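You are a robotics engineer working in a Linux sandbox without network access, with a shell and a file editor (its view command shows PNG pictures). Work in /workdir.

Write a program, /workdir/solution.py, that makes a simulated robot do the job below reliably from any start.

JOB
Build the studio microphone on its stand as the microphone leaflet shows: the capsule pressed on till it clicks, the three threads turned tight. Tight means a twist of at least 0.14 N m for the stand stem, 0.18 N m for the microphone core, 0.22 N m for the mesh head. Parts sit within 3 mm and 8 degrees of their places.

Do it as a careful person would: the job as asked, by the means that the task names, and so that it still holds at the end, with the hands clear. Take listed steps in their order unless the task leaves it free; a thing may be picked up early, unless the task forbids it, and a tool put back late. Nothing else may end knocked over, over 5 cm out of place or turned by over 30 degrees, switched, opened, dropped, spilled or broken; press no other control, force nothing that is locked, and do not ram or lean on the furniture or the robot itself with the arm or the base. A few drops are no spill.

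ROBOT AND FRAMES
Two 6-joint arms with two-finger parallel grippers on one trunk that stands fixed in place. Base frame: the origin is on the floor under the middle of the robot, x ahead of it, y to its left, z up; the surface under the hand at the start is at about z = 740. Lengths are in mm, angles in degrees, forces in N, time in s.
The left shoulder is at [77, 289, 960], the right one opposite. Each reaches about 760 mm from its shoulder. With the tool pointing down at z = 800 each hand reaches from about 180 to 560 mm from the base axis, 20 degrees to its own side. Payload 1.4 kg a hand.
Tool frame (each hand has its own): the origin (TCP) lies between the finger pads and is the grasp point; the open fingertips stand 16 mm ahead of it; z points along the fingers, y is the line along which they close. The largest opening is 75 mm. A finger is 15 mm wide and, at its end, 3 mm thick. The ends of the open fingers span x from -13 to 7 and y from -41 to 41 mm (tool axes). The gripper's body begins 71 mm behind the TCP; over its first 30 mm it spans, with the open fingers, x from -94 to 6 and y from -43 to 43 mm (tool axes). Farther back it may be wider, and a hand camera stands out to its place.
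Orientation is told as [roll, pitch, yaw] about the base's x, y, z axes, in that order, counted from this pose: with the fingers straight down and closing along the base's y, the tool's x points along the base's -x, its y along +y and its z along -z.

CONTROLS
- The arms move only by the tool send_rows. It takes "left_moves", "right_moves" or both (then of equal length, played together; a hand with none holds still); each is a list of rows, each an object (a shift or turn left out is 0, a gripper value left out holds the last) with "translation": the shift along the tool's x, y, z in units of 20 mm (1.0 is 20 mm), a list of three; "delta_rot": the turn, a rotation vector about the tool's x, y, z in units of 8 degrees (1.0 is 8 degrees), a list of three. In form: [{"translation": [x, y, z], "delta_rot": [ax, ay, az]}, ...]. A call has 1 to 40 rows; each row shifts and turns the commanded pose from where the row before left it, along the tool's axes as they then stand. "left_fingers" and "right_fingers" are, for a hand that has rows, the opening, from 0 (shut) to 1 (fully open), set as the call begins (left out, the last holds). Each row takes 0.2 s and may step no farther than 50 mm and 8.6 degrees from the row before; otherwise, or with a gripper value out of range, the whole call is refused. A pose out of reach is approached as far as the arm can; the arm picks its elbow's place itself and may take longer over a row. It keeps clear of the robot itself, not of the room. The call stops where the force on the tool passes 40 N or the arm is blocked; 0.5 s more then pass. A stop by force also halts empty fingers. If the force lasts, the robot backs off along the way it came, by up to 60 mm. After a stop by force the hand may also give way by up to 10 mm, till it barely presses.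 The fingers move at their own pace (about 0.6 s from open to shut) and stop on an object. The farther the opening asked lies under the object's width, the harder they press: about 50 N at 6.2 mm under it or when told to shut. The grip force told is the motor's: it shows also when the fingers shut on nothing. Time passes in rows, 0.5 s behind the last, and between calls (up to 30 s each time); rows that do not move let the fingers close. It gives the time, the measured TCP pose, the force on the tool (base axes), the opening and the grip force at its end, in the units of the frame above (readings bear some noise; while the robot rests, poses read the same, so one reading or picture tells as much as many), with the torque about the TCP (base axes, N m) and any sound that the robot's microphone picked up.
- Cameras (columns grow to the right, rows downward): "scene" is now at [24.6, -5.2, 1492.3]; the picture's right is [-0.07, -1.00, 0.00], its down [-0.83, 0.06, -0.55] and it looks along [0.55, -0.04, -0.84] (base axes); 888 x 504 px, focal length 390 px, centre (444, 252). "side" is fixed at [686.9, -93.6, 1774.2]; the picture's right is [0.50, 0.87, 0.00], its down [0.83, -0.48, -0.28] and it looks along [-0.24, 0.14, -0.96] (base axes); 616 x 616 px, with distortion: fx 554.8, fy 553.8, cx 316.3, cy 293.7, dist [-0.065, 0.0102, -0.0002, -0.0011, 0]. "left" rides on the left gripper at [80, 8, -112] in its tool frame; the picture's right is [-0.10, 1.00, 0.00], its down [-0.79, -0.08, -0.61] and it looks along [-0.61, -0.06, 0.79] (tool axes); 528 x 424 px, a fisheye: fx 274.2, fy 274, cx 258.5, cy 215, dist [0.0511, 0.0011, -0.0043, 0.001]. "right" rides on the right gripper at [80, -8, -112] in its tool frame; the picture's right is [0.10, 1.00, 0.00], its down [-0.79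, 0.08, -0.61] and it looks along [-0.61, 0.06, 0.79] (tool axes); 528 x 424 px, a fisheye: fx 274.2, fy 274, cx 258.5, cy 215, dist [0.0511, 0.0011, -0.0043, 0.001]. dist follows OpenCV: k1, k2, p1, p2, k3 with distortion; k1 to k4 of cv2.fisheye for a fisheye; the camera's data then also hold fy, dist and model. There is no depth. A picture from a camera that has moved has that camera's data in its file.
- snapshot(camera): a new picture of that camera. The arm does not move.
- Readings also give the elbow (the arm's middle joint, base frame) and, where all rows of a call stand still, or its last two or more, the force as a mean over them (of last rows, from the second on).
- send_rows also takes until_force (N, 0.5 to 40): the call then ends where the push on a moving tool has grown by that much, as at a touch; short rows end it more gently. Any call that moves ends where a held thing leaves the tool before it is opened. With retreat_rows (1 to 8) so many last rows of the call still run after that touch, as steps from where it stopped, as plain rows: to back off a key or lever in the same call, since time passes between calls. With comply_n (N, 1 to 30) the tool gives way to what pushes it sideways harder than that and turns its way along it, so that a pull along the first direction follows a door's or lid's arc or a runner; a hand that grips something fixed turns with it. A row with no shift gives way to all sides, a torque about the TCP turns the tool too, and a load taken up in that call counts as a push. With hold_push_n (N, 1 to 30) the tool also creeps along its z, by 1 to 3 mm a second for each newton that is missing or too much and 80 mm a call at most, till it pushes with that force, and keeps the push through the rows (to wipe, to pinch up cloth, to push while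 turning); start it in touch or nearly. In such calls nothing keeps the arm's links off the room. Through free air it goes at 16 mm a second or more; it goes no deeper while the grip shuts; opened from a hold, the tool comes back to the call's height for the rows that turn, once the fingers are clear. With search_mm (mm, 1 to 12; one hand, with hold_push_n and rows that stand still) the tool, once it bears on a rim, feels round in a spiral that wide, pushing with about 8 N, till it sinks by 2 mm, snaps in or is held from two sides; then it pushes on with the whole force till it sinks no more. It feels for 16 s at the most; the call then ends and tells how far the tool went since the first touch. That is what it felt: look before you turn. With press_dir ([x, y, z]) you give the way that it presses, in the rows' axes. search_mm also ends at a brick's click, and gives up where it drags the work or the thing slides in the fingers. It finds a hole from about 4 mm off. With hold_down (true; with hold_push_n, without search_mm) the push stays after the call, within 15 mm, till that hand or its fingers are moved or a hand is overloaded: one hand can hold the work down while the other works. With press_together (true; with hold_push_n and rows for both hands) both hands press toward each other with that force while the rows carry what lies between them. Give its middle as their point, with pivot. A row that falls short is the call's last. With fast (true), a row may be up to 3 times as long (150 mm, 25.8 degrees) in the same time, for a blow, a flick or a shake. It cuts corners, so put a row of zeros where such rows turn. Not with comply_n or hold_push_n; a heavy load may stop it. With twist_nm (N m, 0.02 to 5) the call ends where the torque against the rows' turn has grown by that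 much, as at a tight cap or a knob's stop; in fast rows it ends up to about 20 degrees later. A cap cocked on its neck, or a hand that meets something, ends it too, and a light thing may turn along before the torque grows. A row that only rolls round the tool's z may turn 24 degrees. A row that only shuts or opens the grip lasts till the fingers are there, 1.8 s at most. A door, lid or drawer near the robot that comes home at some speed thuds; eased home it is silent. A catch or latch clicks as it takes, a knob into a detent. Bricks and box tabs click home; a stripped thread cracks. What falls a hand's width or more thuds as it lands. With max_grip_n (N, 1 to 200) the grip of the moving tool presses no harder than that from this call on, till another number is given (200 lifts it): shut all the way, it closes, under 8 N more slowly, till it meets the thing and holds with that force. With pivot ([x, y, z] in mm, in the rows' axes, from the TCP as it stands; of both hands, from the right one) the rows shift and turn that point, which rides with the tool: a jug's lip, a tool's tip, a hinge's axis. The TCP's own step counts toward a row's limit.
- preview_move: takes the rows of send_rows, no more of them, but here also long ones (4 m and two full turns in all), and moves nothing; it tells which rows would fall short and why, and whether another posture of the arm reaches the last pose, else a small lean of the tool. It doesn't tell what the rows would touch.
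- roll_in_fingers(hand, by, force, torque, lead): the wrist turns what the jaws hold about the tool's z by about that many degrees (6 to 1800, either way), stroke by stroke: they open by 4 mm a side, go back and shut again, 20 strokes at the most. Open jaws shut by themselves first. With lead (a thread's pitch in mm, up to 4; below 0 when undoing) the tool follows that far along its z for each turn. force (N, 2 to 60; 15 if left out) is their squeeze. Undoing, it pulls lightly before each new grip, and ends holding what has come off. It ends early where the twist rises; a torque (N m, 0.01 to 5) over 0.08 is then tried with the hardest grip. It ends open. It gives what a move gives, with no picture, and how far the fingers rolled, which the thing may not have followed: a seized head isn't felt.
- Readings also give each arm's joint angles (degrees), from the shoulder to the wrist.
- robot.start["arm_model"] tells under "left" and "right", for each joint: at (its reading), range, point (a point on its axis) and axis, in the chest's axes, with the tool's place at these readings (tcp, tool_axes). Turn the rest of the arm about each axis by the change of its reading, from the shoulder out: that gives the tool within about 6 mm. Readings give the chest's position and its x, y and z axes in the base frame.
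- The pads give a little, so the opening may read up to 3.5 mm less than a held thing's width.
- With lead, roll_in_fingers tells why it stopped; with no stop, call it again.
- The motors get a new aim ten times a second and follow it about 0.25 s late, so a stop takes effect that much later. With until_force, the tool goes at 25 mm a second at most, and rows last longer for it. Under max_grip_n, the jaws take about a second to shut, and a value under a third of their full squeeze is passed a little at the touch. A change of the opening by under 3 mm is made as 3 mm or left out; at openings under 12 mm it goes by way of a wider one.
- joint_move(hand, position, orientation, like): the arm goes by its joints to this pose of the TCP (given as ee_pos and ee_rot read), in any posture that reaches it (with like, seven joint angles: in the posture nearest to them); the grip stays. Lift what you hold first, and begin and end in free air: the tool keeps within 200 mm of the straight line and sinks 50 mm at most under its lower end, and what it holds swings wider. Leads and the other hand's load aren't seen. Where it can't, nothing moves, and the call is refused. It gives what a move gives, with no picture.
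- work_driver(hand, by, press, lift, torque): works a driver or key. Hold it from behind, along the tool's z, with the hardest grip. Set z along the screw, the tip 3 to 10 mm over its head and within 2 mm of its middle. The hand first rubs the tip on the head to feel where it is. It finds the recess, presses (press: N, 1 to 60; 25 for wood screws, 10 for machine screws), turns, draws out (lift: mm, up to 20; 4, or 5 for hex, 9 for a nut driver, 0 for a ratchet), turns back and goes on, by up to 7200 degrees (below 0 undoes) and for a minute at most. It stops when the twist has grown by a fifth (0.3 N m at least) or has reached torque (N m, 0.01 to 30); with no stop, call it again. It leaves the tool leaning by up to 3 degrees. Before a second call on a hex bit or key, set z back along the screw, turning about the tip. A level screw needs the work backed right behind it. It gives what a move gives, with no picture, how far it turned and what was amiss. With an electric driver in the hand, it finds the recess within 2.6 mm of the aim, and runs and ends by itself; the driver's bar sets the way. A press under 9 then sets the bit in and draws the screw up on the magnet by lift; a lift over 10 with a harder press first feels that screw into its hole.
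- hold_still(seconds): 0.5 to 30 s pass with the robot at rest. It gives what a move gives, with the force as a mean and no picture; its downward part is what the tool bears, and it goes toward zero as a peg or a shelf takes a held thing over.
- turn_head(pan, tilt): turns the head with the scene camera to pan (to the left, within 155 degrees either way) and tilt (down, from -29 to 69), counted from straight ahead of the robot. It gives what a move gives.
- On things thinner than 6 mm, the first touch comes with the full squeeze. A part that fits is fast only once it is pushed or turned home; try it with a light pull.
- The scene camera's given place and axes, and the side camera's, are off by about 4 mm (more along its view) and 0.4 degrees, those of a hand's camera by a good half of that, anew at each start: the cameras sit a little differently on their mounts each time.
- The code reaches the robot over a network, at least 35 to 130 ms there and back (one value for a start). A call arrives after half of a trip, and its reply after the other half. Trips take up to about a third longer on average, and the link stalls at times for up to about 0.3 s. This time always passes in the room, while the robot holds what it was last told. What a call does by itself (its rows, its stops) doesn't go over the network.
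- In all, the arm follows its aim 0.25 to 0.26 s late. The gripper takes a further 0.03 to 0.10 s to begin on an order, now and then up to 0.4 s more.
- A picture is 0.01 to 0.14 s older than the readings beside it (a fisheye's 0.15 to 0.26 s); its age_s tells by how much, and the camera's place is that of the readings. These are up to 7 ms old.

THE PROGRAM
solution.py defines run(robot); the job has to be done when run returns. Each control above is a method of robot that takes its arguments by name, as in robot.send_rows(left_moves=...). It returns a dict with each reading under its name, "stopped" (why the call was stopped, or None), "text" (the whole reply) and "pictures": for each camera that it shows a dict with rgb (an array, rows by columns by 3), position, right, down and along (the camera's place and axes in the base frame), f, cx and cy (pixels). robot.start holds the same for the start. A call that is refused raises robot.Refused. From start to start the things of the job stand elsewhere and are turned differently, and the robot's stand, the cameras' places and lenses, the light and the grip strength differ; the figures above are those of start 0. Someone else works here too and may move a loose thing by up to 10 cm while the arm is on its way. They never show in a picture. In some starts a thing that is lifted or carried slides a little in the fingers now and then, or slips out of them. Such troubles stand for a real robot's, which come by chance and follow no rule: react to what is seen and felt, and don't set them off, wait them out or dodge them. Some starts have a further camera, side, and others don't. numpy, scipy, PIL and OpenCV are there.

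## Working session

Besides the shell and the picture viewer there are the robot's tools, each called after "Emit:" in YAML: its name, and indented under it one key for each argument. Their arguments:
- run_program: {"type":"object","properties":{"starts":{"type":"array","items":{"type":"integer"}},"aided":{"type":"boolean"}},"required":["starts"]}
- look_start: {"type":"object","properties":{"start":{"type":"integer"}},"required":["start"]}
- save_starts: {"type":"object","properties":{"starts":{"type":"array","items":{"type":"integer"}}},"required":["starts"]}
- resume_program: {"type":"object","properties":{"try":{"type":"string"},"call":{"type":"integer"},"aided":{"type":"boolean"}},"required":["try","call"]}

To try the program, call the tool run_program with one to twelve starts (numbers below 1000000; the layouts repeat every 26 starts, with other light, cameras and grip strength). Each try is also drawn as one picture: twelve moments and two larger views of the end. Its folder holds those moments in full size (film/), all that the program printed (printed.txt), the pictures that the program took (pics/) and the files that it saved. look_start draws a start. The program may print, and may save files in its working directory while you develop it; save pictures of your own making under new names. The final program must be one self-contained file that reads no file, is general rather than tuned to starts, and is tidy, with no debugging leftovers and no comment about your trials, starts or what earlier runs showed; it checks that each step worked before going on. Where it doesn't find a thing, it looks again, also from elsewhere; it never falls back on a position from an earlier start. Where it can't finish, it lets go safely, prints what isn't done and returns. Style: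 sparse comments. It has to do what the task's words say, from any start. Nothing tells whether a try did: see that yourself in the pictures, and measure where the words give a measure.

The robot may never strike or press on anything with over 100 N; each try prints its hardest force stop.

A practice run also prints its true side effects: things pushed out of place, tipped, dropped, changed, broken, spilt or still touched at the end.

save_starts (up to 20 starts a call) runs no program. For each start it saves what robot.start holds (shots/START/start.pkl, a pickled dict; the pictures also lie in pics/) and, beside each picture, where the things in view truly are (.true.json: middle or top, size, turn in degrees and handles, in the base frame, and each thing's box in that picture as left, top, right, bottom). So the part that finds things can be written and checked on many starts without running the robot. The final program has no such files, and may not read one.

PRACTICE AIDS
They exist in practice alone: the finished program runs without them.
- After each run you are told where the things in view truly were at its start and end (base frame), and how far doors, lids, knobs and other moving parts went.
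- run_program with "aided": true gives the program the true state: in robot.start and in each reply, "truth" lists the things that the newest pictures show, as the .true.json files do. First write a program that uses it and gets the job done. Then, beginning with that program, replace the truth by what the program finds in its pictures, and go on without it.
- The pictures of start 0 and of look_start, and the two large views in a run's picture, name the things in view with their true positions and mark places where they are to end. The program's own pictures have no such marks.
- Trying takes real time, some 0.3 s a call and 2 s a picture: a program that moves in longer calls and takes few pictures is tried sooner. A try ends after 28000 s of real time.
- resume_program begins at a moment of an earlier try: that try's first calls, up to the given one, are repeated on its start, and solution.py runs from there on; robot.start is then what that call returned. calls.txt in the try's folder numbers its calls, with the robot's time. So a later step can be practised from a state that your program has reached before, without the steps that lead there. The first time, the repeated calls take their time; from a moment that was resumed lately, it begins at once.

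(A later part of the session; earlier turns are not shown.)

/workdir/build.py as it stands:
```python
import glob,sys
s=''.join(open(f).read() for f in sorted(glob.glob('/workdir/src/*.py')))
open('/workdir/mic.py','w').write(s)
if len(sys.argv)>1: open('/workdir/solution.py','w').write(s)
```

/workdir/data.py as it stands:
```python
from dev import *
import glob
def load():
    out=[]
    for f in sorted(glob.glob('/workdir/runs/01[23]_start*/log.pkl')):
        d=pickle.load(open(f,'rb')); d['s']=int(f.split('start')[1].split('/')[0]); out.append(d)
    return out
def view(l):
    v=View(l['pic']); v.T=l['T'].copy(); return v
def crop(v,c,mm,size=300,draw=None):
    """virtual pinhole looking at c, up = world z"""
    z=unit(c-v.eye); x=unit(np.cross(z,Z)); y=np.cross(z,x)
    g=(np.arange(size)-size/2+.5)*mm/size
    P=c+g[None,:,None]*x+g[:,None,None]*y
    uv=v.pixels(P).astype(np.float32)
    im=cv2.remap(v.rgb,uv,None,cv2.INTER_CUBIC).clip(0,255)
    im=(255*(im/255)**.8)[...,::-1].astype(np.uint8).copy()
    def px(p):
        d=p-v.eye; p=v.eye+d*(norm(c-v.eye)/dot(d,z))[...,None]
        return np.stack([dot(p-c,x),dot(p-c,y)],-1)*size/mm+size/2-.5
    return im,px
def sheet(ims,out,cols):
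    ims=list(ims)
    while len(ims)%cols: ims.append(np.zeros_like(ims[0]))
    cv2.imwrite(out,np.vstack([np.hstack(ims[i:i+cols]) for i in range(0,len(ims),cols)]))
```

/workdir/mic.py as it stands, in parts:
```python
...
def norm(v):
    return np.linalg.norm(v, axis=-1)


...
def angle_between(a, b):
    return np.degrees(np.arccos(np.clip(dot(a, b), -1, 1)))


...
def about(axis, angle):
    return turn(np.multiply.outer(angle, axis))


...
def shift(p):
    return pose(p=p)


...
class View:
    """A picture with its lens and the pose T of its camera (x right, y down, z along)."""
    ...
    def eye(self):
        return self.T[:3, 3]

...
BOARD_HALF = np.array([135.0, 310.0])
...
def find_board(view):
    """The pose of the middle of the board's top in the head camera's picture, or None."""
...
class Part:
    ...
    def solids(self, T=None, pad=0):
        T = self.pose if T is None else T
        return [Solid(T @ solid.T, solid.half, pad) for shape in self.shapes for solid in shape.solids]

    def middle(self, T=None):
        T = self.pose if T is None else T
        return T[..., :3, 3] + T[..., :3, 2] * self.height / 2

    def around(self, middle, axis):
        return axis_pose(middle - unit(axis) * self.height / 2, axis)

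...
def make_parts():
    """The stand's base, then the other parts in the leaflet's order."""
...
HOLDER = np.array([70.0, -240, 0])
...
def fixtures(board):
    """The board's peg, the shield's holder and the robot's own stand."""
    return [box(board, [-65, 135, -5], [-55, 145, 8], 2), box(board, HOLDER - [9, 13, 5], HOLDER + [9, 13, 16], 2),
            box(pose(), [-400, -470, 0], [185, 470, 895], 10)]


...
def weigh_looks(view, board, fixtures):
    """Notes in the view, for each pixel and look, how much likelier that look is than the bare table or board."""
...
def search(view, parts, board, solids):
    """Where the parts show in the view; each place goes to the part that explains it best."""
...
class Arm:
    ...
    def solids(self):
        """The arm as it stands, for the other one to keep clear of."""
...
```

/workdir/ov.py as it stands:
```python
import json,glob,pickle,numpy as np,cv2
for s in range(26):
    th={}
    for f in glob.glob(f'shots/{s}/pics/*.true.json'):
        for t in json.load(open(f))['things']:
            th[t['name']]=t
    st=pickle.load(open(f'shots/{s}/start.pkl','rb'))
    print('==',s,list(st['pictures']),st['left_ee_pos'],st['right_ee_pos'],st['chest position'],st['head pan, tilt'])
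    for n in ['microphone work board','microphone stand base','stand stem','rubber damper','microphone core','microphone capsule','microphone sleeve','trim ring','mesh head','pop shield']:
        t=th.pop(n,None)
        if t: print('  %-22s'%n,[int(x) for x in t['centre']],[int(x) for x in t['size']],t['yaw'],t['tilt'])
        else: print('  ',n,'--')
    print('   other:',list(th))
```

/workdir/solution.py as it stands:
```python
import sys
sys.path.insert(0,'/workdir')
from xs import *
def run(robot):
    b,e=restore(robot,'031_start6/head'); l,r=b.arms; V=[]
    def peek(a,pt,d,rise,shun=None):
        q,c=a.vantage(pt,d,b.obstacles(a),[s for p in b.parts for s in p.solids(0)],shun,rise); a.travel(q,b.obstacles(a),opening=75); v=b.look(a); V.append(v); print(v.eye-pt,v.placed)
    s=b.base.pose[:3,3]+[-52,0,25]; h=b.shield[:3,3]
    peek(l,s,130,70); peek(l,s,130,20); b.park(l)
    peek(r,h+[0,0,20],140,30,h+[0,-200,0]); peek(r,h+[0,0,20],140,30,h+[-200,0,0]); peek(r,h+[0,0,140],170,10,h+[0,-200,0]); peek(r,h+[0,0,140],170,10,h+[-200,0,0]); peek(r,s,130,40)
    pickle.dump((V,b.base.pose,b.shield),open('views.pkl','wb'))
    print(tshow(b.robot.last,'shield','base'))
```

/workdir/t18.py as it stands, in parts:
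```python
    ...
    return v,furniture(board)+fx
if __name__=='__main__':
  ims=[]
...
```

View /workdir/start0/pics/000_scene.png

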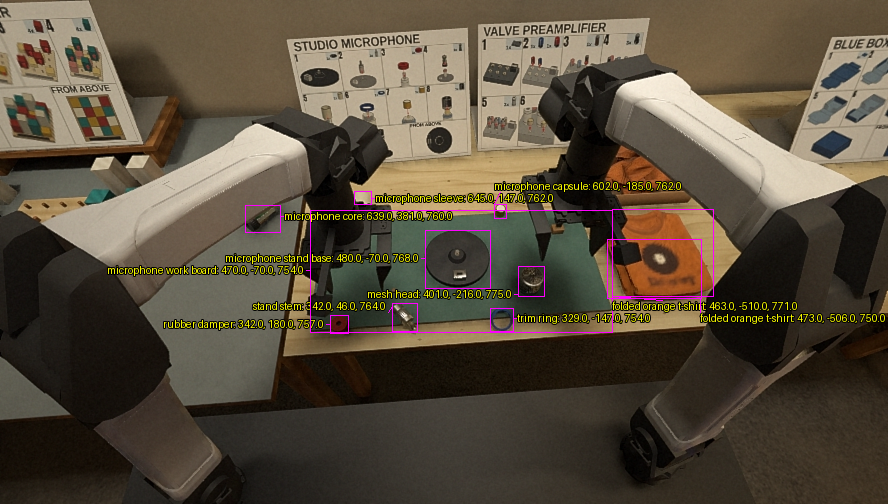

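```bash
cd /workdir; python3 ov.py; cat t27.py t26.py; cat collect.py; ls runs runs/031_start6 | head -80
```

```text
== 0 ['scene', 'right', 'left', 'side'] [314.1, 110.8, 970.8] [330.1, -216.0, 1001.4] [0.0, 0.2, 960.1] [-4.2, 56.9]
  microphone work board  [470, -70, 754] [620, 270, 28] -90.0 0
  microphone stand base  [480, -70, 768] [144, 144, 33] -90.0 0
  stand stem             [342, 46, 764] [24, 24, 62] -54.0 90
  rubber damper          [342, 180, 757] [34, 34, 10] 69.0 0
  microphone core        [639, 381, 760] [44, 44, 91] 52.0 94
  microphone capsule     [602, -185, 762] [25, 25, 20] 67.0 0
  microphone sleeve      [645, 147, 762] [44, 44, 48] 88.0 90
  trim ring              [329, -147, 754] [46, 46, 9] -128.0 27
  mesh head              [401, -216, 775] [45, 45, 46] 12.0 0
  pop shield             [542, -310, 852] [74, 8, 200] -90.0 1
   other: ['folded orange t-shirt']
== 1 ['scene', 'right', 'left', 'side'] [332.1, 213.9, 970.1] [266.1, -64.6, 970.2] [0.1, -0.1, 960.0] [-1.4, 59.0]
  microphone work board  [470, 30, 754] [620, 270, 28] -90.0 0
  microphone stand base  [480, 30, 768] [144, 144, 33] -90.0 0
  stand stem             [359, 262, 764] [24, 24, 62] -78.0 90
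  rubber damper          [602, 307, 757] [34, 34, 10] 0.0 0
  microphone core        [324, 148, 768] [44, 44, 91] 121.0 79
  microphone capsule     [521, 136, 762] [25, 25, 20] 82.0 0
  microphone sleeve      [492, 208, 776] [44, 44, 48] -105.0 0
  trim ring              [332, -171, 755] [46, 46, 9] -98.0 31
  mesh head              [600, -11, 775] [45, 45, 46] -84.0 0
  pop shield             [542, -210, 852] [74, 8, 200] -90.0 1
   other: ['folded orange t-shirt']
== 2 ['scene', 'right', 'left', 'side'] [289.3, 311.2, 970.6] [269.8, -44.4, 995.3] [-0.0, -0.1, 960.2] [3.3, 60.4]
  microphone work board  [420, 30, 754] [620, 270, 28] -90.0 0
  microphone stand base  [430, 30, 768] [144, 144, 33] -90.0 0
  stand stem             [309, 363, 752] [24, 24, 62] 116.0 90
  rubber damper          [277, 265, 753] [34, 34, 10] -80.0 32
  microphone core        [400, 325, 770] [44, 44, 91] -153.0 90
  microphone capsule     [472, 147, 762] [25, 25, 20] 98.0 0
  microphone sleeve      [502, 330, 776] [44, 44, 48] -23.0 0
  trim ring              [289, -205, 756] [46, 46, 9] 144.0 0
  mesh head              [511, -129, 775] [45, 45, 46] 101.0 0
  pop shield             [492, -210, 852] [74, 8, 200] -90.0 1
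   other: ['folded orange t-shirt']
== 3 ['scene', 'right', 'left', 'side'] [360.8, 225.2, 970.5] [314.5, -101.5, 970.3] [0.1, 0.1, 960.2] [0.7, 52.7]
  microphone work board  [520, 30, 754] [620, 270, 28] -90.0 0
  microphone stand base  [530, 30, 768] [144, 144, 33] -90.0 0
  stand stem             [499, 363, 752] [24, 24, 62] 108.0 90
  rubber damper          [518, 292, 757] [34, 34, 10] 176.0 0
  microphone core        [421, 284, 772] [44, 44, 91] -14.0 94
  microphone capsule     [439, -88, 762] [25, 25, 20] -124.0 0
  microphone sleeve      [408, 30, 776] [44, 44, 48] -56.0 0
  trim ring              [411, -249, 756] [46, 46, 9] 107.0 0
  mesh head              [704, -128, 762] [45, 45, 46] 93.0 90
  pop shield             [592, -210, 852] [74, 8, 200] -90.0 1
   other: ['folded orange t-shirt']
== 4 ['scene', 'right', 'left', 'side'] [304.9, 134.3, 1010.3] [314.4, -114.0, 971.2] [-0.2, -0.3, 960.1] [-2.0, 57.2]
  microphone work board  [470, 30, 754] [620, 270, 28] -90.0 0
  microphone stand base  [480, 30, 768] [144, 144, 33] -90.0 0
  stand stem             [455, 153, 764] [24, 24, 62] -92.0 90
  rubber damper          [330, 138, 754] [34, 34, 10] -80.0 39
  microphone core        [621, 298, 766] [44, 44, 91] 2.0 104
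  microphone capsule     [399, -157, 762] [25, 25, 20] -107.0 0
  microphone sleeve      [414, 209, 776] [44, 44, 48] -97.0 0
  trim ring              [349, -77, 756] [46, 46, 9] 156.0 0
  mesh head              [488, -82, 775] [45, 45, 46] 95.0 0
  pop shield             [542, -210, 852] [74, 8, 200] -90.0 1
   other: ['folded orange t-shirt']
== 5 ['scene', 'right', 'left', 'side'] [273.5, 16.5, 971.3] [279.8, -277.8, 970.6] [-0.1, -0.0, 960.1] [-10.1, 56.9]
  microphone work board  [470, -70, 754] [620, 270, 28] -90.0 0
  microphone stand base  [480, -70, 768] [144, 144, 33] -90.0 0
  stand stem             [380, -96, 764] [24, 24, 62] -50.0 90
  rubber damper          [336, 171, 757] [34, 34, 10] 116.0 0
  microphone core        [483, -266, 772] [44, 44, 91] 124.0 94
  microphone capsule     [424, -237, 762] [25, 25, 20] 31.0 0
  microphone sleeve      [646, 93, 761] [44, 44, 48] 94.0 90
  trim ring              [385, -354, 756] [46, 46, 9] -176.0 0
  mesh head              [571, -201, 775] [45, 45, 46] -164.0 0
  pop shield             [542, -310, 852] [74, 8, 200] -90.0 1
   other: ['folded orange t-shirt']
== 6 ['scene', 'right', 'left', 'side'] [333.1, 213.7, 970.5] [266.6, -70.5, 1023.1] [-0.1, 0.1, 960.0] [-1.5, 58.2]
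  microphone work board  [420, 30, 754] [620, 270, 28] -90.0 0
  microphone stand base  [430, 30, 768] [144, 144, 33] -90.0 0
  stand stem             [434, 253, 764] [24, 24, 62] -90.0 90
  rubber damper          [497, 349, 753] [34, 34, 10] -62.0 29
  microphone core        [541, 205, 771] [44, 44, 91] 80.0 94
  microphone capsule     [515, -136, 762] [25, 25, 20] -27.0 0
  microphone sleeve      [363, 290, 776] [44, 44, 48] 0.0 0
  trim ring              [444, -242, 756] [46, 46, 9] 157.0 0
  mesh head              [549, 7, 775] [45, 45, 46] -93.0 0
  pop shield             [492, -210, 852] [74, 8, 200] -90.0 1
   other: []
== 7 ['scene', 'right', 'left', 'side'] [302.9, 141.5, 970.3] [261.1, -459.9, 1016.7] [-0.1, -0.3, 960.0] [12.6, 54.3]
  microphone work board  [420, -20, 754] [620, 270, 28] -90.0 0
  microphone stand base  [430, -20, 768] [144, 144, 33] -90.0 0
  stand stem             [387, 327, 752] [24, 24, 62] -137.0 90
  rubber damper          [423, 175, 757] [34, 34, 10] 180.0 0
  microphone core        [317, 87, 772] [44, 44, 91] -46.0 94
  microphone capsule     [533, -144, 762] [25, 25, 20] 151.0 0
  microphone sleeve      [485, 122, 776] [44, 44, 48] -148.0 0
  trim ring              [538, -298, 756] [46, 46, 9] -80.0 0
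  mesh head              [549, -35, 775] [45, 45, 46] -69.0 0
  pop shield             [492, -260, 852] [74, 8, 200] -90.0 1
   other: ['folded orange t-shirt', 'earplug case']
== 8 ['scene', 'right', 'left', 'side'] [327.2, 221.2, 998.9] [277.2, -442.7, 1010.7] [-0.2, 0.1, 960.0] [13.6, 53.0]
  microphone work board  [470, 30, 754] [620, 270, 28] -90.0 0
  microphone stand base  [480, 30, 768] [144, 144, 33] -90.0 0
  stand stem             [432, 315, 764] [24, 24, 62] -89.0 90
  rubber damper          [344, 169, 757] [34, 34, 10] 58.0 0
  microphone core        [597, 173, 770] [44, 44, 91] -53.0 90
  microphone capsule     [602, -62, 762] [25, 25, 20] -110.0 0
  microphone sleeve      [469, 253, 776] [44, 44, 48] 116.0 0
  trim ring              [381, -241, 756] [46, 46, 9] -4.0 0
  mesh head              [599, -144, 775] [45, 45, 46] -135.0 0
  pop shield             [542, -210, 852] [74, 8, 200] -90.0 1
   other: ['folded orange t-shirt', 'earplug case']
== 9 ['scene', 'right', 'left', 'side'] [322.9, 229.0, 970.0] [267.5, -45.1, 970.1] [0.2, -0.0, 960.0] [12.5, 56.4]
  microphone work board  [520, 80, 754] [620, 270, 28] -90.0 0
  microphone stand base  [530, 80, 768] [144, 144, 33] -90.0 0
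  stand stem             [605, 393, 764] [24, 24, 62] -176.0 90
  rubber damper          [431, 344, 757] [34, 34, 10] 2.0 0
  microphone core        [497, 378, 771] [44, 44, 91] 175.0 95
  microphone capsule     [465, -84, 762] [25, 25, 20] 39.0 0
  microphone sleeve      [403, 181, 776] [44, 44, 48] 84.0 0
  trim ring              [399, 8, 756] [46, 46, 9] 44.0 0
  mesh head              [651, 192, 775] [45, 45, 46] -177.0 0
  pop shield             [592, -160, 852] [74, 8, 200] -90.0 1
   other: []
== 10 ['scene', 'right', 'left', 'side'] [287.3, 422.0, 968.2] [228.8, -496.9, 1030.6] [-0.1, 0.0, 960.0] [3.6, 56.7]
   microphone work board --
   microphone stand base --
  stand stem             [616, 61, 764] [24, 24, 62] -77.0 90
  rubber damper          [395, 61, 757] [34, 34, 10] -161.0 0
  microphone core        [383, -14, 770] [44, 44, 91] 118.0 98
  microphone capsule     [521, -270, 762] [25, 25, 20] 12.0 0
  microphone sleeve      [466, 83, 776] [44, 44, 48] -153.0 0
  trim ring              [419, -200, 756] [46, 46, 9] 91.0 0
  mesh head              [637, -296, 775] [45, 45, 46] 79.0 0
  pop shield             [592, -360, 852] [74, 8, 200] -90.0 1
   other: ['folded orange t-shirt', 'yellow block']
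== 11 ['scene', 'right', 'left', 'side'] [364.3, 213.7, 970.6] [267.0, -57.4, 970.1] [0.0, 0.1, 959.9] [-0.7, 63.7]
  microphone work board  [420, -20, 754] [620, 270, 28] -90.0 0
  microphone stand base  [430, -20, 768] [144, 144, 33] -90.0 0
  stand stem             [271, 253, 755] [24, 24, 62] -129.0 84
  rubber damper          [280, 202, 755] [34, 34, 10] 87.0 39
  microphone core        [343, 131, 772] [44, 44, 91] -48.0 94
  microphone capsule     [375, -193, 762] [25, 25, 20] 25.0 0
  microphone sleeve      [541, 252, 776] [44, 44, 48] -133.0 0
  trim ring              [279, 39, 754] [46, 46, 9] 47.0 27
  mesh head              [578, -157, 763] [45, 45, 46] 22.0 0
  pop shield             [492, -260, 852] [74, 8, 200] -90.0 1
   other: []
== 12 ['scene', 'right', 'left', 'side'] [319.8, 98.4, 970.4] [311.5, -241.4, 1031.4] [0.1, -0.2, 960.0] [1.5, 59.1]
  microphone work board  [470, -20, 754] [620, 270, 28] -90.0 0
  microphone stand base  [480, -20, 768] [144, 144, 33] -90.0 0
  stand stem             [577, 115, 764] [24, 24, 62] -126.0 90
  rubber damper          [355, -49, 757] [34, 34, 10] 1.0 0
  microphone core        [385, 191, 772] [44, 44, 91] 59.0 94
  microphone capsule     [513, -188, 762] [25, 25, 20] 37.0 0
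  microphone sleeve      [528, 185, 776] [44, 44, 48] -111.0 0
  trim ring              [387, -289, 756] [46, 46, 9] 150.0 0
  mesh head              [635, -112, 763] [45, 45, 46] 43.0 0
  pop shield             [542, -260, 852] [74, 8, 200] -90.0 1
   other: ['folded orange t-shirt']
== 13 ['scene', 'right', 'left', 'side'] [286.8, 424.8, 994.4] [230.6, -493.1, 1026.6] [0.1, 0.2, 960.1] [-5.5, 60.6]
   microphone work board --
   microphone stand base --
  stand stem             [532, 119, 764] [24, 24, 62] -143.0 90
  rubber damper          [561, 11, 754] [34, 34, 10] -52.0 38
  microphone core        [445, 84, 772] [44, 44, 91] -74.0 94
  microphone capsule     [554, -88, 762] [25, 25, 20] 124.0 0
  microphone sleeve      [303, 139, 776] [44, 44, 48] -100.0 0
  trim ring              [402, -357, 756] [46, 46, 9] -7.0 0
  mesh head              [602, -307, 762] [45, 45, 46] 89.0 90
  pop shield             [492, -360, 852] [74, 8, 200] -90.0 1
   other: ['folded orange t-shirt', 'yellow block', 'red block', 'teal block']
== 14 ['scene', 'right', 'left', 'side'] [293.3, 416.1, 970.7] [300.7, -254.6, 1025.2] [0.1, 0.1, 960.1] [-24.0, 49.5]
  microphone work board  [520, -120, 754] [620, 270, 28] -90.0 0
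  microphone stand base  [530, -120, 768] [144, 144, 33] -90.0 0
  stand stem             [390, 116, 764] [24, 24, 62] -3.0 90
  rubber damper          [633, 55, 757] [34, 34, 10] 4.0 0
  microphone core        [402, -49, 772] [44, 44, 91] 97.0 94
  microphone capsule     [530, -270, 762] [25, 25, 20] 106.0 0
  microphone sleeve      [461, 91, 776] [44, 44, 48] -133.0 0
  trim ring              [430, -332, 756] [46, 46, 9] -172.0 0
  mesh head              [691, -313, 763] [45, 45, 46] 75.0 0
  pop shield             [592, -360, 852] [74, 8, 200] -90.0 1
   other: ['yellow block', 'red block']
== 15 ['scene', 'right', 'left', 'side'] [346.5, 189.8, 970.7] [278.5, -437.6, 968.0] [-0.2, 0.1, 960.1] [1.0, 63.7]
  microphone work board  [470, 80, 754] [620, 270, 28] -90.0 0
  microphone stand base  [480, 80, 768] [144, 144, 33] -90.0 0
  stand stem             [460, 219, 764] [24, 24, 62] 60.0 90
  rubber damper          [341, 101, 757] [34, 34, 10] -59.0 0
  microphone core        [320, 311, 766] [44, 44, 91] -171.0 105
  microphone capsule     [589, -65, 762] [25, 25, 20] -99.0 0
  microphone sleeve      [644, 248, 761] [44, 44, 48] -84.0 90
  trim ring              [329, -87, 754] [46, 46, 9] -101.0 26
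  mesh head              [473, -93, 775] [45, 45, 46] 126.0 0
  pop shield             [542, -160, 852] [74, 8, 200] -90.0 1
   other: ['folded orange t-shirt', 'earplug case']
== 16 ['scene', 'right', 'left', 'side'] [315.3, 107.3, 971.0] [340.5, -198.8, 970.3] [0.1, 0.0, 959.9] [-5.7, 61.4]
  microphone work board  [420, -70, 754] [620, 270, 28] -90.0 0
  microphone stand base  [430, -70, 768] [144, 144, 33] -90.0 0
  stand stem             [299, -256, 764] [24, 24, 62] -80.0 90
  rubber damper          [371, 248, 753] [34, 34, 10] -43.0 32
  microphone core        [270, -107, 767] [44, 44, 91] 117.0 81
  microphone capsule     [554, -123, 762] [25, 25, 20] 34.0 0
  microphone sleeve      [520, 129, 776] [44, 44, 48] -134.0 0
  trim ring              [288, 14, 756] [46, 46, 9] 139.0 0
  mesh head              [433, -255, 775] [45, 45, 46] 167.0 0
  pop shield             [492, -310, 852] [74, 8, 200] -90.0 1
   other: ['folded orange t-shirt']
== 17 ['scene', 'right', 'left', 'side'] [323.9, 225.9, 970.4] [265.5, -65.6, 1007.5] [-0.0, 0.1, 959.8] [-17.2, 61.5]
  microphone work board  [470, 30, 754] [620, 270, 28] -90.0 0
  microphone stand base  [480, 30, 768] [144, 144, 33] -90.0 0
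  stand stem             [505, 318, 764] [24, 24, 62] -56.0 90
  rubber damper          [337, 129, 757] [34, 34, 10] -19.0 0
  microphone core        [585, 208, 770] [44, 44, 91] -114.0 90
  microphone capsule     [594, -5, 762] [25, 25, 20] 142.0 0
  microphone sleeve      [410, 299, 776] [44, 44, 48] 144.0 0
  trim ring              [367, -218, 756] [46, 46, 9] 33.0 0
  mesh head              [596, 80, 775] [45, 45, 46] -56.0 0
  pop shield             [542, -210, 852] [74, 8, 200] -90.0 1
   other: []
== 18 ['scene', 'right', 'left', 'side'] [267.0, 460.2, 968.3] [260.5, -469.0, 970.1] [-0.0, -0.2, 960.1] [-19.5, 48.1]
   microphone work board --
   microphone stand base --
  stand stem             [506, 216, 764] [24, 24, 62] -93.0 90
  rubber damper          [568, 246, 757] [34, 34, 10] -63.0 0
  microphone core        [425, 180, 772] [44, 44, 91] -168.0 94
  microphone capsule     [540, -213, 762] [25, 25, 20] 155.0 0
  microphone sleeve      [419, 103, 776] [44, 44, 48] 34.0 0
  trim ring              [502, -291, 756] [46, 46, 9] 42.0 0
  mesh head              [679, -26, 763] [45, 45, 46] 5.0 0
  pop shield             [592, -260, 852] [74, 8, 200] -90.0 1
   other: ['folded orange t-shirt', 'earplug case', 'yellow block']
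== 19 ['scene', 'right', 'left', 'side'] [274.8, 444.0, 1011.4] [247.5, -478.5, 990.8] [0.2, -0.1, 960.1] [0.6, 59.4]
   microphone work board --
   microphone stand base --
  stand stem             [450, 142, 764] [24, 24, 62] 90.0 90
  rubber damper          [478, 218, 757] [34, 34, 10] -146.0 0
  microphone core        [533, 122, 772] [44, 44, 91] -60.0 94
  microphone capsule     [562, -237, 762] [25, 25, 20] 15.0 0
  microphone sleeve      [677, 163, 776] [44, 44, 48] -26.0 0
  trim ring              [440, -260, 756] [46, 46, 9] 136.0 0
  mesh head              [693, -56, 775] [45, 45, 46] 80.0 0
  pop shield             [642, -310, 852] [74, 8, 200] -90.0 1
   other: ['folded orange t-shirt']
== 20 ['scene', 'right', 'left', 'side'] [294.5, 407.7, 969.1] [330.5, -290.5, 970.3] [0.1, 0.1, 960.1] [-27.5, 48.0]
  microphone work board  [520, -120, 754] [620, 270, 28] -90.0 0
  microphone stand base  [530, -120, 768] [144, 144, 33] -90.0 0
  stand stem             [445, 192, 764] [24, 24, 62] 59.0 64
  rubber damper          [487, 38, 757] [34, 34, 10] 179.0 0
  microphone core        [383, -142, 770] [44, 44, 91] 178.0 79
  microphone capsule     [481, -305, 762] [25, 25, 20] -33.0 0
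  microphone sleeve      [407, 49, 776] [44, 44, 48] -44.0 0
  trim ring              [386, -397, 756] [46, 46, 9] -26.0 0
  mesh head              [675, -244, 769] [45, 45, 46] -72.0 20
  pop shield             [592, -360, 852] [74, 8, 200] -90.0 1
   other: ['folded orange t-shirt', 'yellow block']
== 21 ['scene', 'right', 'left', 'side'] [316.7, 103.0, 971.0] [345.4, -191.4, 970.2] [-0.1, -0.1, 960.0] [1.9, 57.2]
  microphone work board  [520, -70, 754] [620, 270, 28] -90.0 0
  microphone stand base  [530, -70, 768] [144, 144, 33] -90.0 0
  stand stem             [447, 232, 764] [24, 24, 62] -97.0 90
  rubber damper          [401, -98, 757] [34, 34, 10] -85.0 0
  microphone core        [409, 16, 772] [44, 44, 91] -22.0 94
  microphone capsule     [679, -259, 752] [25, 25, 20] 93.0 90
  microphone sleeve      [529, 215, 776] [44, 44, 48] -176.0 0
  trim ring              [415, -270, 756] [46, 46, 9] 116.0 0
  mesh head              [477, -189, 775] [45, 45, 46] 114.0 0
  pop shield             [592, -310, 852] [74, 8, 200] -90.0 1
   other: ['folded orange t-shirt']
== 22 ['scene', 'right', 'left', 'side'] [265.2, 63.4, 971.2] [351.7, -271.6, 970.8] [-0.1, -0.1, 960.1] [-6.9, 58.3]
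  microphone work board  [470, -70, 754] [620, 270, 28] -90.0 0
  microphone stand base  [480, -70, 768] [144, 144, 33] -90.0 0
  stand stem             [344, -111, 764] [24, 24, 62] -48.0 90
  rubber damper          [412, 244, 755] [34, 34, 10] 64.0 45
  microphone core        [508, 264, 766] [44, 44, 91] 30.0 105
  microphone capsule     [480, -190, 762] [25, 25, 20] 60.0 0
  microphone sleeve      [410, 81, 776] [44, 44, 48] -123.0 0
  trim ring              [380, -335, 756] [46, 46, 9] -124.0 0
  mesh head              [641, -99, 763] [45, 45, 46] 112.0 0
  pop shield             [542, -310, 852] [74, 8, 200] -90.0 1
   other: ['folded orange t-shirt']
== 23 ['scene', 'right', 'left', 'side'] [326.0, 223.0, 991.3] [278.0, -436.5, 989.7] [0.0, 0.0, 959.9] [0.2, 57.8]
  microphone work board  [470, 30, 754] [620, 270, 28] -90.0 0
  microphone stand base  [480, 30, 768] [144, 144, 33] -90.0 0
  stand stem             [407, 374, 752] [24, 24, 62] 109.0 90
  rubber damper          [324, 252, 752] [34, 34, 10] 159.0 27
  microphone core        [362, 110, 772] [44, 44, 91] 80.0 93
  microphone capsule     [592, -167, 762] [25, 25, 20] -27.0 0
  microphone sleeve      [534, 315, 776] [44, 44, 48] 167.0 0
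  trim ring              [446, -198, 756] [46, 46, 9] -94.0 0
  mesh head              [596, -101, 775] [45, 45, 46] -120.0 0
  pop shield             [542, -210, 852] [74, 8, 200] -90.0 1
   other: ['folded orange t-shirt', 'earplug case']
== 24 ['scene', 'right', 'left', 'side'] [343.3, 195.9, 970.4] [315.2, -111.1, 992.9] [0.1, 0.1, 960.1] [-6.9, 57.3]
  microphone work board  [470, -20, 754] [620, 270, 28] -90.0 0
  microphone stand base  [480, -20, 768] [144, 144, 33] -90.0 0
  stand stem             [599, 167, 764] [24, 24, 62] -42.0 90
  rubber damper          [524, 232, 757] [34, 34, 10] -106.0 0
  microphone core        [449, 142, 772] [44, 44, 91] 11.0 94
  microphone capsule     [596, -79, 762] [25, 25, 20] -60.0 0
  microphone sleeve      [336, 50, 776] [44, 44, 48] 146.0 0
  trim ring              [328, -39, 754] [46, 46, 9] 14.0 25
  mesh head              [437, -142, 775] [45, 45, 46] -168.0 0
  pop shield             [542, -260, 852] [74, 8, 200] -90.0 1
   other: ['folded orange t-shirt']
== 25 ['scene', 'right', 'left', 'side'] [354.1, 270.7, 970.0] [295.0, -406.7, 996.4] [0.1, 0.2, 960.1] [15.5, 54.2]
  microphone work board  [420, 30, 754] [620, 270, 28] -90.0 0
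  microphone stand base  [430, 30, 768] [144, 144, 33] -90.0 0
  stand stem             [387, 320, 764] [24, 24, 62] -16.0 90
  rubber damper          [290, 226, 757] [34, 34, 10] -67.0 0
  microphone core        [503, 325, 771] [44, 44, 91] 32.0 94
  microphone capsule     [575, -10, 750] [25, 25, 20] -56.0 0
  microphone sleeve      [602, 243, 761] [44, 44, 48] -94.0 90
  trim ring              [278, -54, 754] [46, 46, 9] 60.0 25
  mesh head              [521, -121, 775] [45, 45, 46] 50.0 0
  pop shield             [492, -210, 852] [74, 8, 200] -90.0 1
   other: ['folded orange t-shirt', 'earplug case', 'orange t-shirt', 'card tray']
import pickle,glob,numpy as np
np.set_printoptions(precision=2,suppress=True,linewidth=200)
logs=[pickle.load(open(f,'rb')) for f in sorted(glob.glob('runs/0*/moves.pkl'))]
for f in (0,.05,.1,.15,.2,.25,.3,.4):
    R=[]
    for L in logs:
        S={'left':np.zeros(6),'right':np.zeros(6)}; prev={'left':99,'right':99}
        for side,c0,C,q0,q1,n,t in L:
            s=S[side]; s0=s.copy(); c=c0
            for x in C: s=np.clip(s+x-c,-f,f); c=x
            S[side]=s; d=C[-1]-c0; size=np.abs(d).max()
            if not t and 0<size<3 and prev[side]<8 and np.abs(C[-1]-q1).max()<2.2 and np.abs(c0-q0).max()<2.2: R.append((q1-q0)-(d-(s-s0)))
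            prev[side]=size
    R=np.array(R); print(f,len(R),np.sqrt((R**2).mean(0)),np.median(np.abs(R),0))
from data import *
V,B,S=pickle.load(open('runs/032_start6/views.pkl','rb'))
board=S@shift([-72,240,0]); B=board@shift([10,0,0]); ims=[]
for v in V:
    T0=v.T.copy()
    for s in [rod(B[:3,3]+[0,0,14],B[:3,3]+[0,0,195],24)]: v.shade(v.covered,corners(s),2)
    st,C,m,lo=locate_on_board(v,board,B[:3,3],np.diag([4,4,4,1,1,1.])**2); print(st,np.sqrt(np.diag(C)),m.sum(),(m&lo).sum())
def cr(v,c,mm,pts):
    im,px=crop(v,c,mm,480); im=(255*(im/255.)**.7).astype(np.uint8)
    for u in px(pts): cv2.circle(im,tuple(u.round().astype(int)),1,(255,0,255),-1)
    return im
def rc(T,h,zs,sp=2): return np.vstack([carry(T@shift([0,0,z]),rectangle(h,sp)[0]) for z in zs])
So=B@pose(about(Z,-.7))@shift([-52,0,0]); s=So[:3,3]+[0,0,24]; Ho=board@shift([70,-240,0]); h=Ho[:3,3]
sock=np.vstack([rc(So,[8.5,13],(14,30)),rc(So,[2.6,5.6],(30,))])
Sh=Ho@pose(about(Y,2))
sh=np.vstack([rc(Ho,[8.5,13],(0,16)),rc(Ho,[2.6,5.6],(16,)),rc(Sh,[3.5,6.5],(18,40,70,100,126)),carry(Sh@pose(about(Y,90),[0,0,163]),37*heading(np.arange(0,360,6.)))])
ims=[cr(V[0],s,60,sock),cr(V[1],s,60,sock),cr(V[6],s,60,sock),cr(V[2],h+[0,0,16],70,sh),cr(V[3],h+[0,0,16],70,sh),cr(V[4],h+[0,0,100],230,sh),cr(V[5],h+[0,0,100],230,sh),cr(V[4],h+[0,0,150],110,sh)]
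sheet(ims,'pics/a.png',4)
import sys
sys.path.insert(0,'/workdir')
from dev import *
def run(robot):
    robot=Spy(robot); np.set_printoptions(precision=1)
    board,arms,pic=begin(robot); tr=truth(robot.last); tr0=dict(truth(robot.start)); tr0.update(tr); tr=tr0
    off=board[:3,3]-(np.round(np.array(tr['pop shield']['centre'])+[-72,240,0],-1))*[1,1,0]-[0,0,752]; print(off)
    log=[dict(cam='scene',pic=pic,truth=tr.copy(),T=View(pic).T)]
    base=board[:3,3]+[10,0,0]; parts=make_parts()
    def solids(skip=None):
        s=furniture(board)+[box(board,[62,-282,0],[82,-198,204],5)]
        for p in parts:
            t=tr.get(NAMES[p.name])
            if t is None or p is skip: continue
            c=np.array(t['centre'])+off
            s.append(Solid(shift(c),(p.radius if t['tilt']<45 else p.height/2+5,p.height/2 if t['tilt']<45 else p.radius),3))
        return s
    def look(a,what):
        r=robot.snapshot(camera=a.side); pic=r['pictures'][a.side]; v=View(pic); T=a.pose; tr.update(truth(r))
        g1=a.model.learn_mount(v,a.opening); g2=a.model.learn_place(v,a.q,board,base,1.0)
        if g1 is None or g2 is None: print(what,a.side,g1 is not None,g2 is not None)
        log.append(dict(cam=a.side,pic=pic,T=v.T.copy(),q=a.q,cmd=a.command,opening=a.opening,truth=tr.copy(),what=what,tool=a.pose))
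    for h,sg in(('left',1),('right',-1)):
        a=arms[h]; mine=[p for p in parts[1:] if (tr[NAMES[p.name]]['centre'][1]>0)==(sg>0)]
        for y,d in((sg*170,400),(0,330)):
            q=a.vantage(board[:3,3]+[0,y,0],d,solids(parts[0]))
            if q is None: print('no vantage'); continue
            a.travel(q,solids()); look(a,'survey')
        for p in mine:
            shun=None
            for d in(230,170):
                c=np.array(tr[NAMES[p.name]]['centre'])+off
                q=a.vantage(c,d,solids(p),shun)
                if q is None: print('no vantage',p.name,d); continue
                try: a.travel(q,solids())
                except Trouble as e: print(e,a.reply['text'][:300]); continue
                look(a,p.name); shun=log[-1]['T'][:3,3]
        a.travel(a.chain.joints(pose(TOOL_DOWN,PARK[h])),solids())
    pickle.dump(dict(start=robot.start,board=board,off=off,log=log),open('log.pkl','wb'))
runs:
003_start0
004_start0
005_start2
006_start2
007_start1
007_start12
007_start21
008_start11
008_start2
008_start3
008_start4
008_start6
008_start7
008_start8
008_start9
009_start6
010_start8
011_start8
012_start0
012_start3
013_start1
013_start11
013_start13
013_start14
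013_start18
013_start2
013_start20
013_start21
013_start25
013_start4
013_start41
013_start5
014_start3
014_start6
015_start6
016_start6
017_start6
018_start6
019_start6
020_start6
021_start6
022_start6
023_start6
024_start6
025_start6
026_start6
027_start6
028_start6
029_start6
030_start6
031_start6
032_start6

runs/031_start6:
calls.txt
film
film.png
head.pkl
head_on.pkl
moves.pkl
pics
printed.txt
solution.py
```

```bash
cd /workdir; cat > dev.py <<'EOF'
import sys,pickle,time
sys.path.insert(0,'/workdir')
from mic import *
np.set_printoptions(precision=1,suppress=True,linewidth=200)
def truth(r):
    t=r.get('truth') or []
    if isinstance(t,dict): t=t['things']
    return {x['name']:x for x in t}
NAMES={'stand base':'microphone stand base','stand stem':'stand stem','rubber damper':'rubber damper','microphone core':'microphone core','sleeve':'microphone sleeve','trim ring':'trim ring','capsule':'microphone capsule','mesh head':'mesh head','pop shield':'pop shield'}
def truth_pose(part,t,sign=1,board=None):
    ax=about(Z,t['yaw']+90*sign)@about(Y,t['tilt'])@Z
    if board is not None and 5<t['tilt']<55:
        d=np.array(t['centre'][:2])-board[:2,3]; k=(BOARD_HALF-np.abs(d)).argmin()
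        ax=np.sin(np.radians(t['tilt']))*np.eye(3)[k]*np.sign(d[k])+np.cos(np.radians(t['tilt']))*Z
    return part.around(np.array(t['centre'],float),ax)
def terr(part,T,t,off=0):
    """middle error, axis error (sign of heading unknown for lying parts)"""
    d=part.middle(T)-np.array(t['centre'])-off; a=T[:3,2]
    if t['tilt']<55: e=abs(angle_between(a*(np.sign(a[2]) if part.either_way else 1),Z)-t['tilt'])
    else:
        C=[about(Z,t['yaw']+90*s)@about(Y,t['tilt'])@Z for s in(1,-1)]
        e=min(angle_between(a*sg,c) for c in C for sg in((1,-1) if part.either_way else (1,)))
    return d,e
EOF
python3 build.py; cat > t30.py <<'EOF'
from data import *
D=load()
def statics(board,parts):
    base=parts[0]; base.pose=board@shift([10,0,0]); sh=parts[-1]; sh.pose=board@shift(HOLDER+[0,0,1])
    return fixtures(board)[:2]+base.solids()+sh.solids()
if __name__=='__main__':
  for d in D:
    l=d['log'][0]; v=View(l['pic']); board=find_board(v); parts=make_parts(); S=statics(board,parts)
    t=time.time(); weigh_looks(v,board,S); F=search(v,parts[1:-1],board,S)
    print('==',d['s'],'%.1fs'%(time.time()-t))
    for f in sorted(F,key=lambda f:parts.index(f.part)):
        e,a=terr(f.part,f.pose,l['truth'][NAMES[f.part.name]],d['off'])
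        if norm(e)>5 or a>15 or 0: print('  BAD' if norm(e)>12 else '     ',f.part.name,e,'%.0f'%a,'sc %.0f col %.2f edge %.2f seen %.2f halo %.2f'%f[2:])
    print('   missing',[p.name for p in parts[1:-1] if p not in[f.part for f in F]])
EOF
python3 t30.py
```

```text
== 0 2.0s
      rubber damper [ 1.  -0.7  5.2] 23 sc 8486 col 2.50 edge 0.48 seen 1.00 halo 0.00
   missing ['sleeve']
== 3 2.2s
  BAD stand stem [-73.2 263.3   0. ] 13 sc 3804 col 1.85 edge 0.09 seen 1.00 halo 0.09
   missing []
== 1 2.2s
  BAD stand stem [-14.4  -5.5  12.8] 31 sc 4606 col 3.49 edge 0.08 seen 1.00 halo 0.07
      rubber damper [-4.7 -1.3  6.1] 27 sc 7765 col 1.77 edge 0.43 seen 1.00 halo 0.00
      microphone core [ 1.8 -1.6  4.6] 36 sc 10636 col 1.68 edge 0.17 seen 1.00 halo 0.00
  BAD trim ring [ 1.6  1.1 14.1] 10 sc 3241 col 1.02 edge 0.15 seen 1.00 halo 0.23
  BAD mesh head [-101.1  222.    -0.5] 0 sc 16141 col 3.64 edge 0.24 seen 1.00 halo 0.00
   missing ['sleeve']
== 11 2.2s
      rubber damper [2.4 0.6 2.8] 16 sc 8924 col 1.99 edge 0.51 seen 1.00 halo 0.01
      microphone core [4.1 1.9 0.5] 19 sc 14100 col 2.94 edge 0.15 seen 1.00 halo 0.00
      sleeve [-4.4 -1.8  4.4] 69 sc 7499 col 1.99 edge 0.11 seen 1.00 halo 0.00
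      trim ring [3.6 1.2 3.7] 9 sc 6588 col 1.57 edge 0.23 seen 1.00 halo 0.00
   missing ['stand stem']
== 13 2.4s
      microphone core [ 0.9  1.6 -0. ] 33 sc 10157 col 1.77 edge 0.14 seen 1.00 halo 0.03
   missing []
== 14 2.3s
      microphone core [3.3 0.2 1.3] 58 sc 8285 col 1.44 edge 0.14 seen 1.00 halo 0.08
      trim ring [ 4.8 -1.4  0.5] 0 sc 10731 col 2.23 edge 0.37 seen 1.00 halo 0.00
   missing []
== 18 2.2s
      trim ring [ 7.4 -1.   0.5] 0 sc 9089 col 3.38 edge 0.29 seen 1.00 halo 0.00
      capsule [ 6.1 -0.  -0.2] 0 sc 6693 col 2.09 edge 0.39 seen 1.00 halo 0.00
   missing []
== 2 2.4s
      rubber damper [-0.1 -1.4  5.9] 13 sc 9117 col 2.18 edge 0.50 seen 1.00 halo 0.03
      trim ring [ 4.4 -1.1  2.4] 6 sc 9566 col 2.05 edge 0.33 seen 1.00 halo 0.02
   missing []
== 20 2.2s
      trim ring [1.8 0.3 9.1] 26 sc 8684 col 0.98 edge 0.31 seen 1.00 halo 0.00
  BAD mesh head [-264.9  293.     8. ] 13 sc 15483 col 3.14 edge 0.28 seen 1.00 halo 0.07
   missing ['stand stem', 'microphone core', 'sleeve']
== 21 2.1s
      microphone core [2.8 2.1 1.8] 47 sc 11735 col 2.65 edge 0.12 seen 1.00 halo 0.02
  BAD mesh head [ 54.6 404.3   3.3] 170 sc 13848 col 2.86 edge 0.23 seen 1.00 halo 0.00
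   missing ['stand stem', 'capsule']
== 4 2.2s
      microphone core [-0.1  1.1  0.3] 39 sc 11807 col 1.65 edge 0.22 seen 1.00 halo 0.00
      capsule [ 5.3 -0.9 -0.2] 0 sc 6797 col 2.32 edge 0.39 seen 1.00 halo 0.00
  BAD mesh head [-66.4 293.8  -0.5] 0 sc 16192 col 3.60 edge 0.25 seen 1.00 halo 0.01
   missing ['sleeve']
== 41 2.3s
      stand stem [-3.2  2.7  4.1] 9 sc 3407 col 2.20 edge 0.04 seen 1.00 halo 0.02
      rubber damper [ 2.  -0.8  5.1] 28 sc 8750 col 2.33 edge 0.50 seen 1.00 halo 0.02
      microphone core [3.3 0.4 1.5] 28 sc 9426 col 1.65 edge 0.14 seen 1.00 halo 0.07
      trim ring [0.8 0.6 5.1] 1 sc 8133 col 1.63 edge 0.30 seen 1.00 halo 0.01
   missing ['sleeve']
== 5 2.4s
      rubber damper [3.8 1.4 4.9] 28 sc 7934 col 1.73 edge 0.48 seen 1.00 halo 0.01
      microphone core [-2.1 -0.9  0.1] 72 sc 10470 col 1.85 edge 0.13 seen 1.00 halo 0.02
   missing []
```

```bash
cd /workdir; cat > t31.py <<'EOF'
from data import *
D=load(); ims=[]
parts=make_parts()
for d in D:
    l=d['log'][0]; v=View(l['pic']); board=find_board(v)
    for p in parts[1:-1]:
        c=np.array(l['truth'][NAMES[p.name]]['centre'])+d['off']
        im,px=crop(v,c,120,100); ims.append(im)
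rows=[np.vstack(ims[i*7:(i+1)*7]) for i in range(len(D))]
cv2.imwrite('pics/a.png',np.hstack(rows))
EOF
python3 t31.py
```

```text
(no output)
```

View /workdir/pics/a.png

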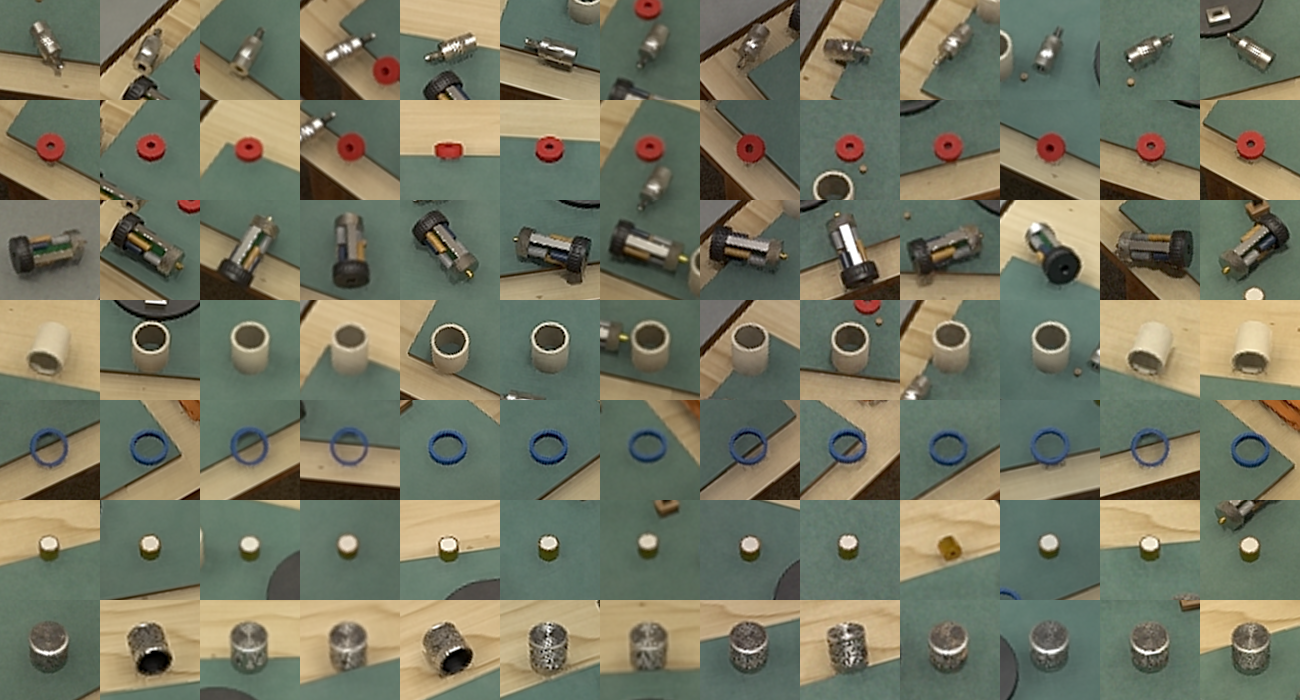

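```bash
cd /workdir; cat > t31.py <<'EOF'
from data import *
D=load(); cols=[]
parts=make_parts()
for d in D:
    ims=[]
    for p in parts[1:-1]:
        L=[l for l in d['log'] if l.get('what')==p.name]
        if not L: ims.append(np.zeros((130,130,3),np.uint8)); continue
        l=L[0]; v=view(l)
        c=np.array(l['truth'][NAMES[p.name]]['centre'])+d['off']
        im,px=crop(v,c,110,130); ims.append(im)
    cols.append(np.vstack(ims))
cv2.imwrite('pics/a.png',np.hstack(cols))
print([ (d['s'],len(d['log'])) for d in D])
EOF
python3 t31.py; ls -la colours.pkl fits.pkl; grep -l colours.pkl *.py
```

```text
[(0, 19), (3, 17), (1, 19), (11, 18), (13, 19), (14, 18), (18, 19), (2, 18), (20, 19), (21, 17), (4, 19), (41, 18), (5, 19)]
-rw-r--r-- 1 agent agent 2254932 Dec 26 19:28 colours.pkl
-rw-r--r-- 1 agent agent   18047 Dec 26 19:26 fits.pkl
t17.py
```

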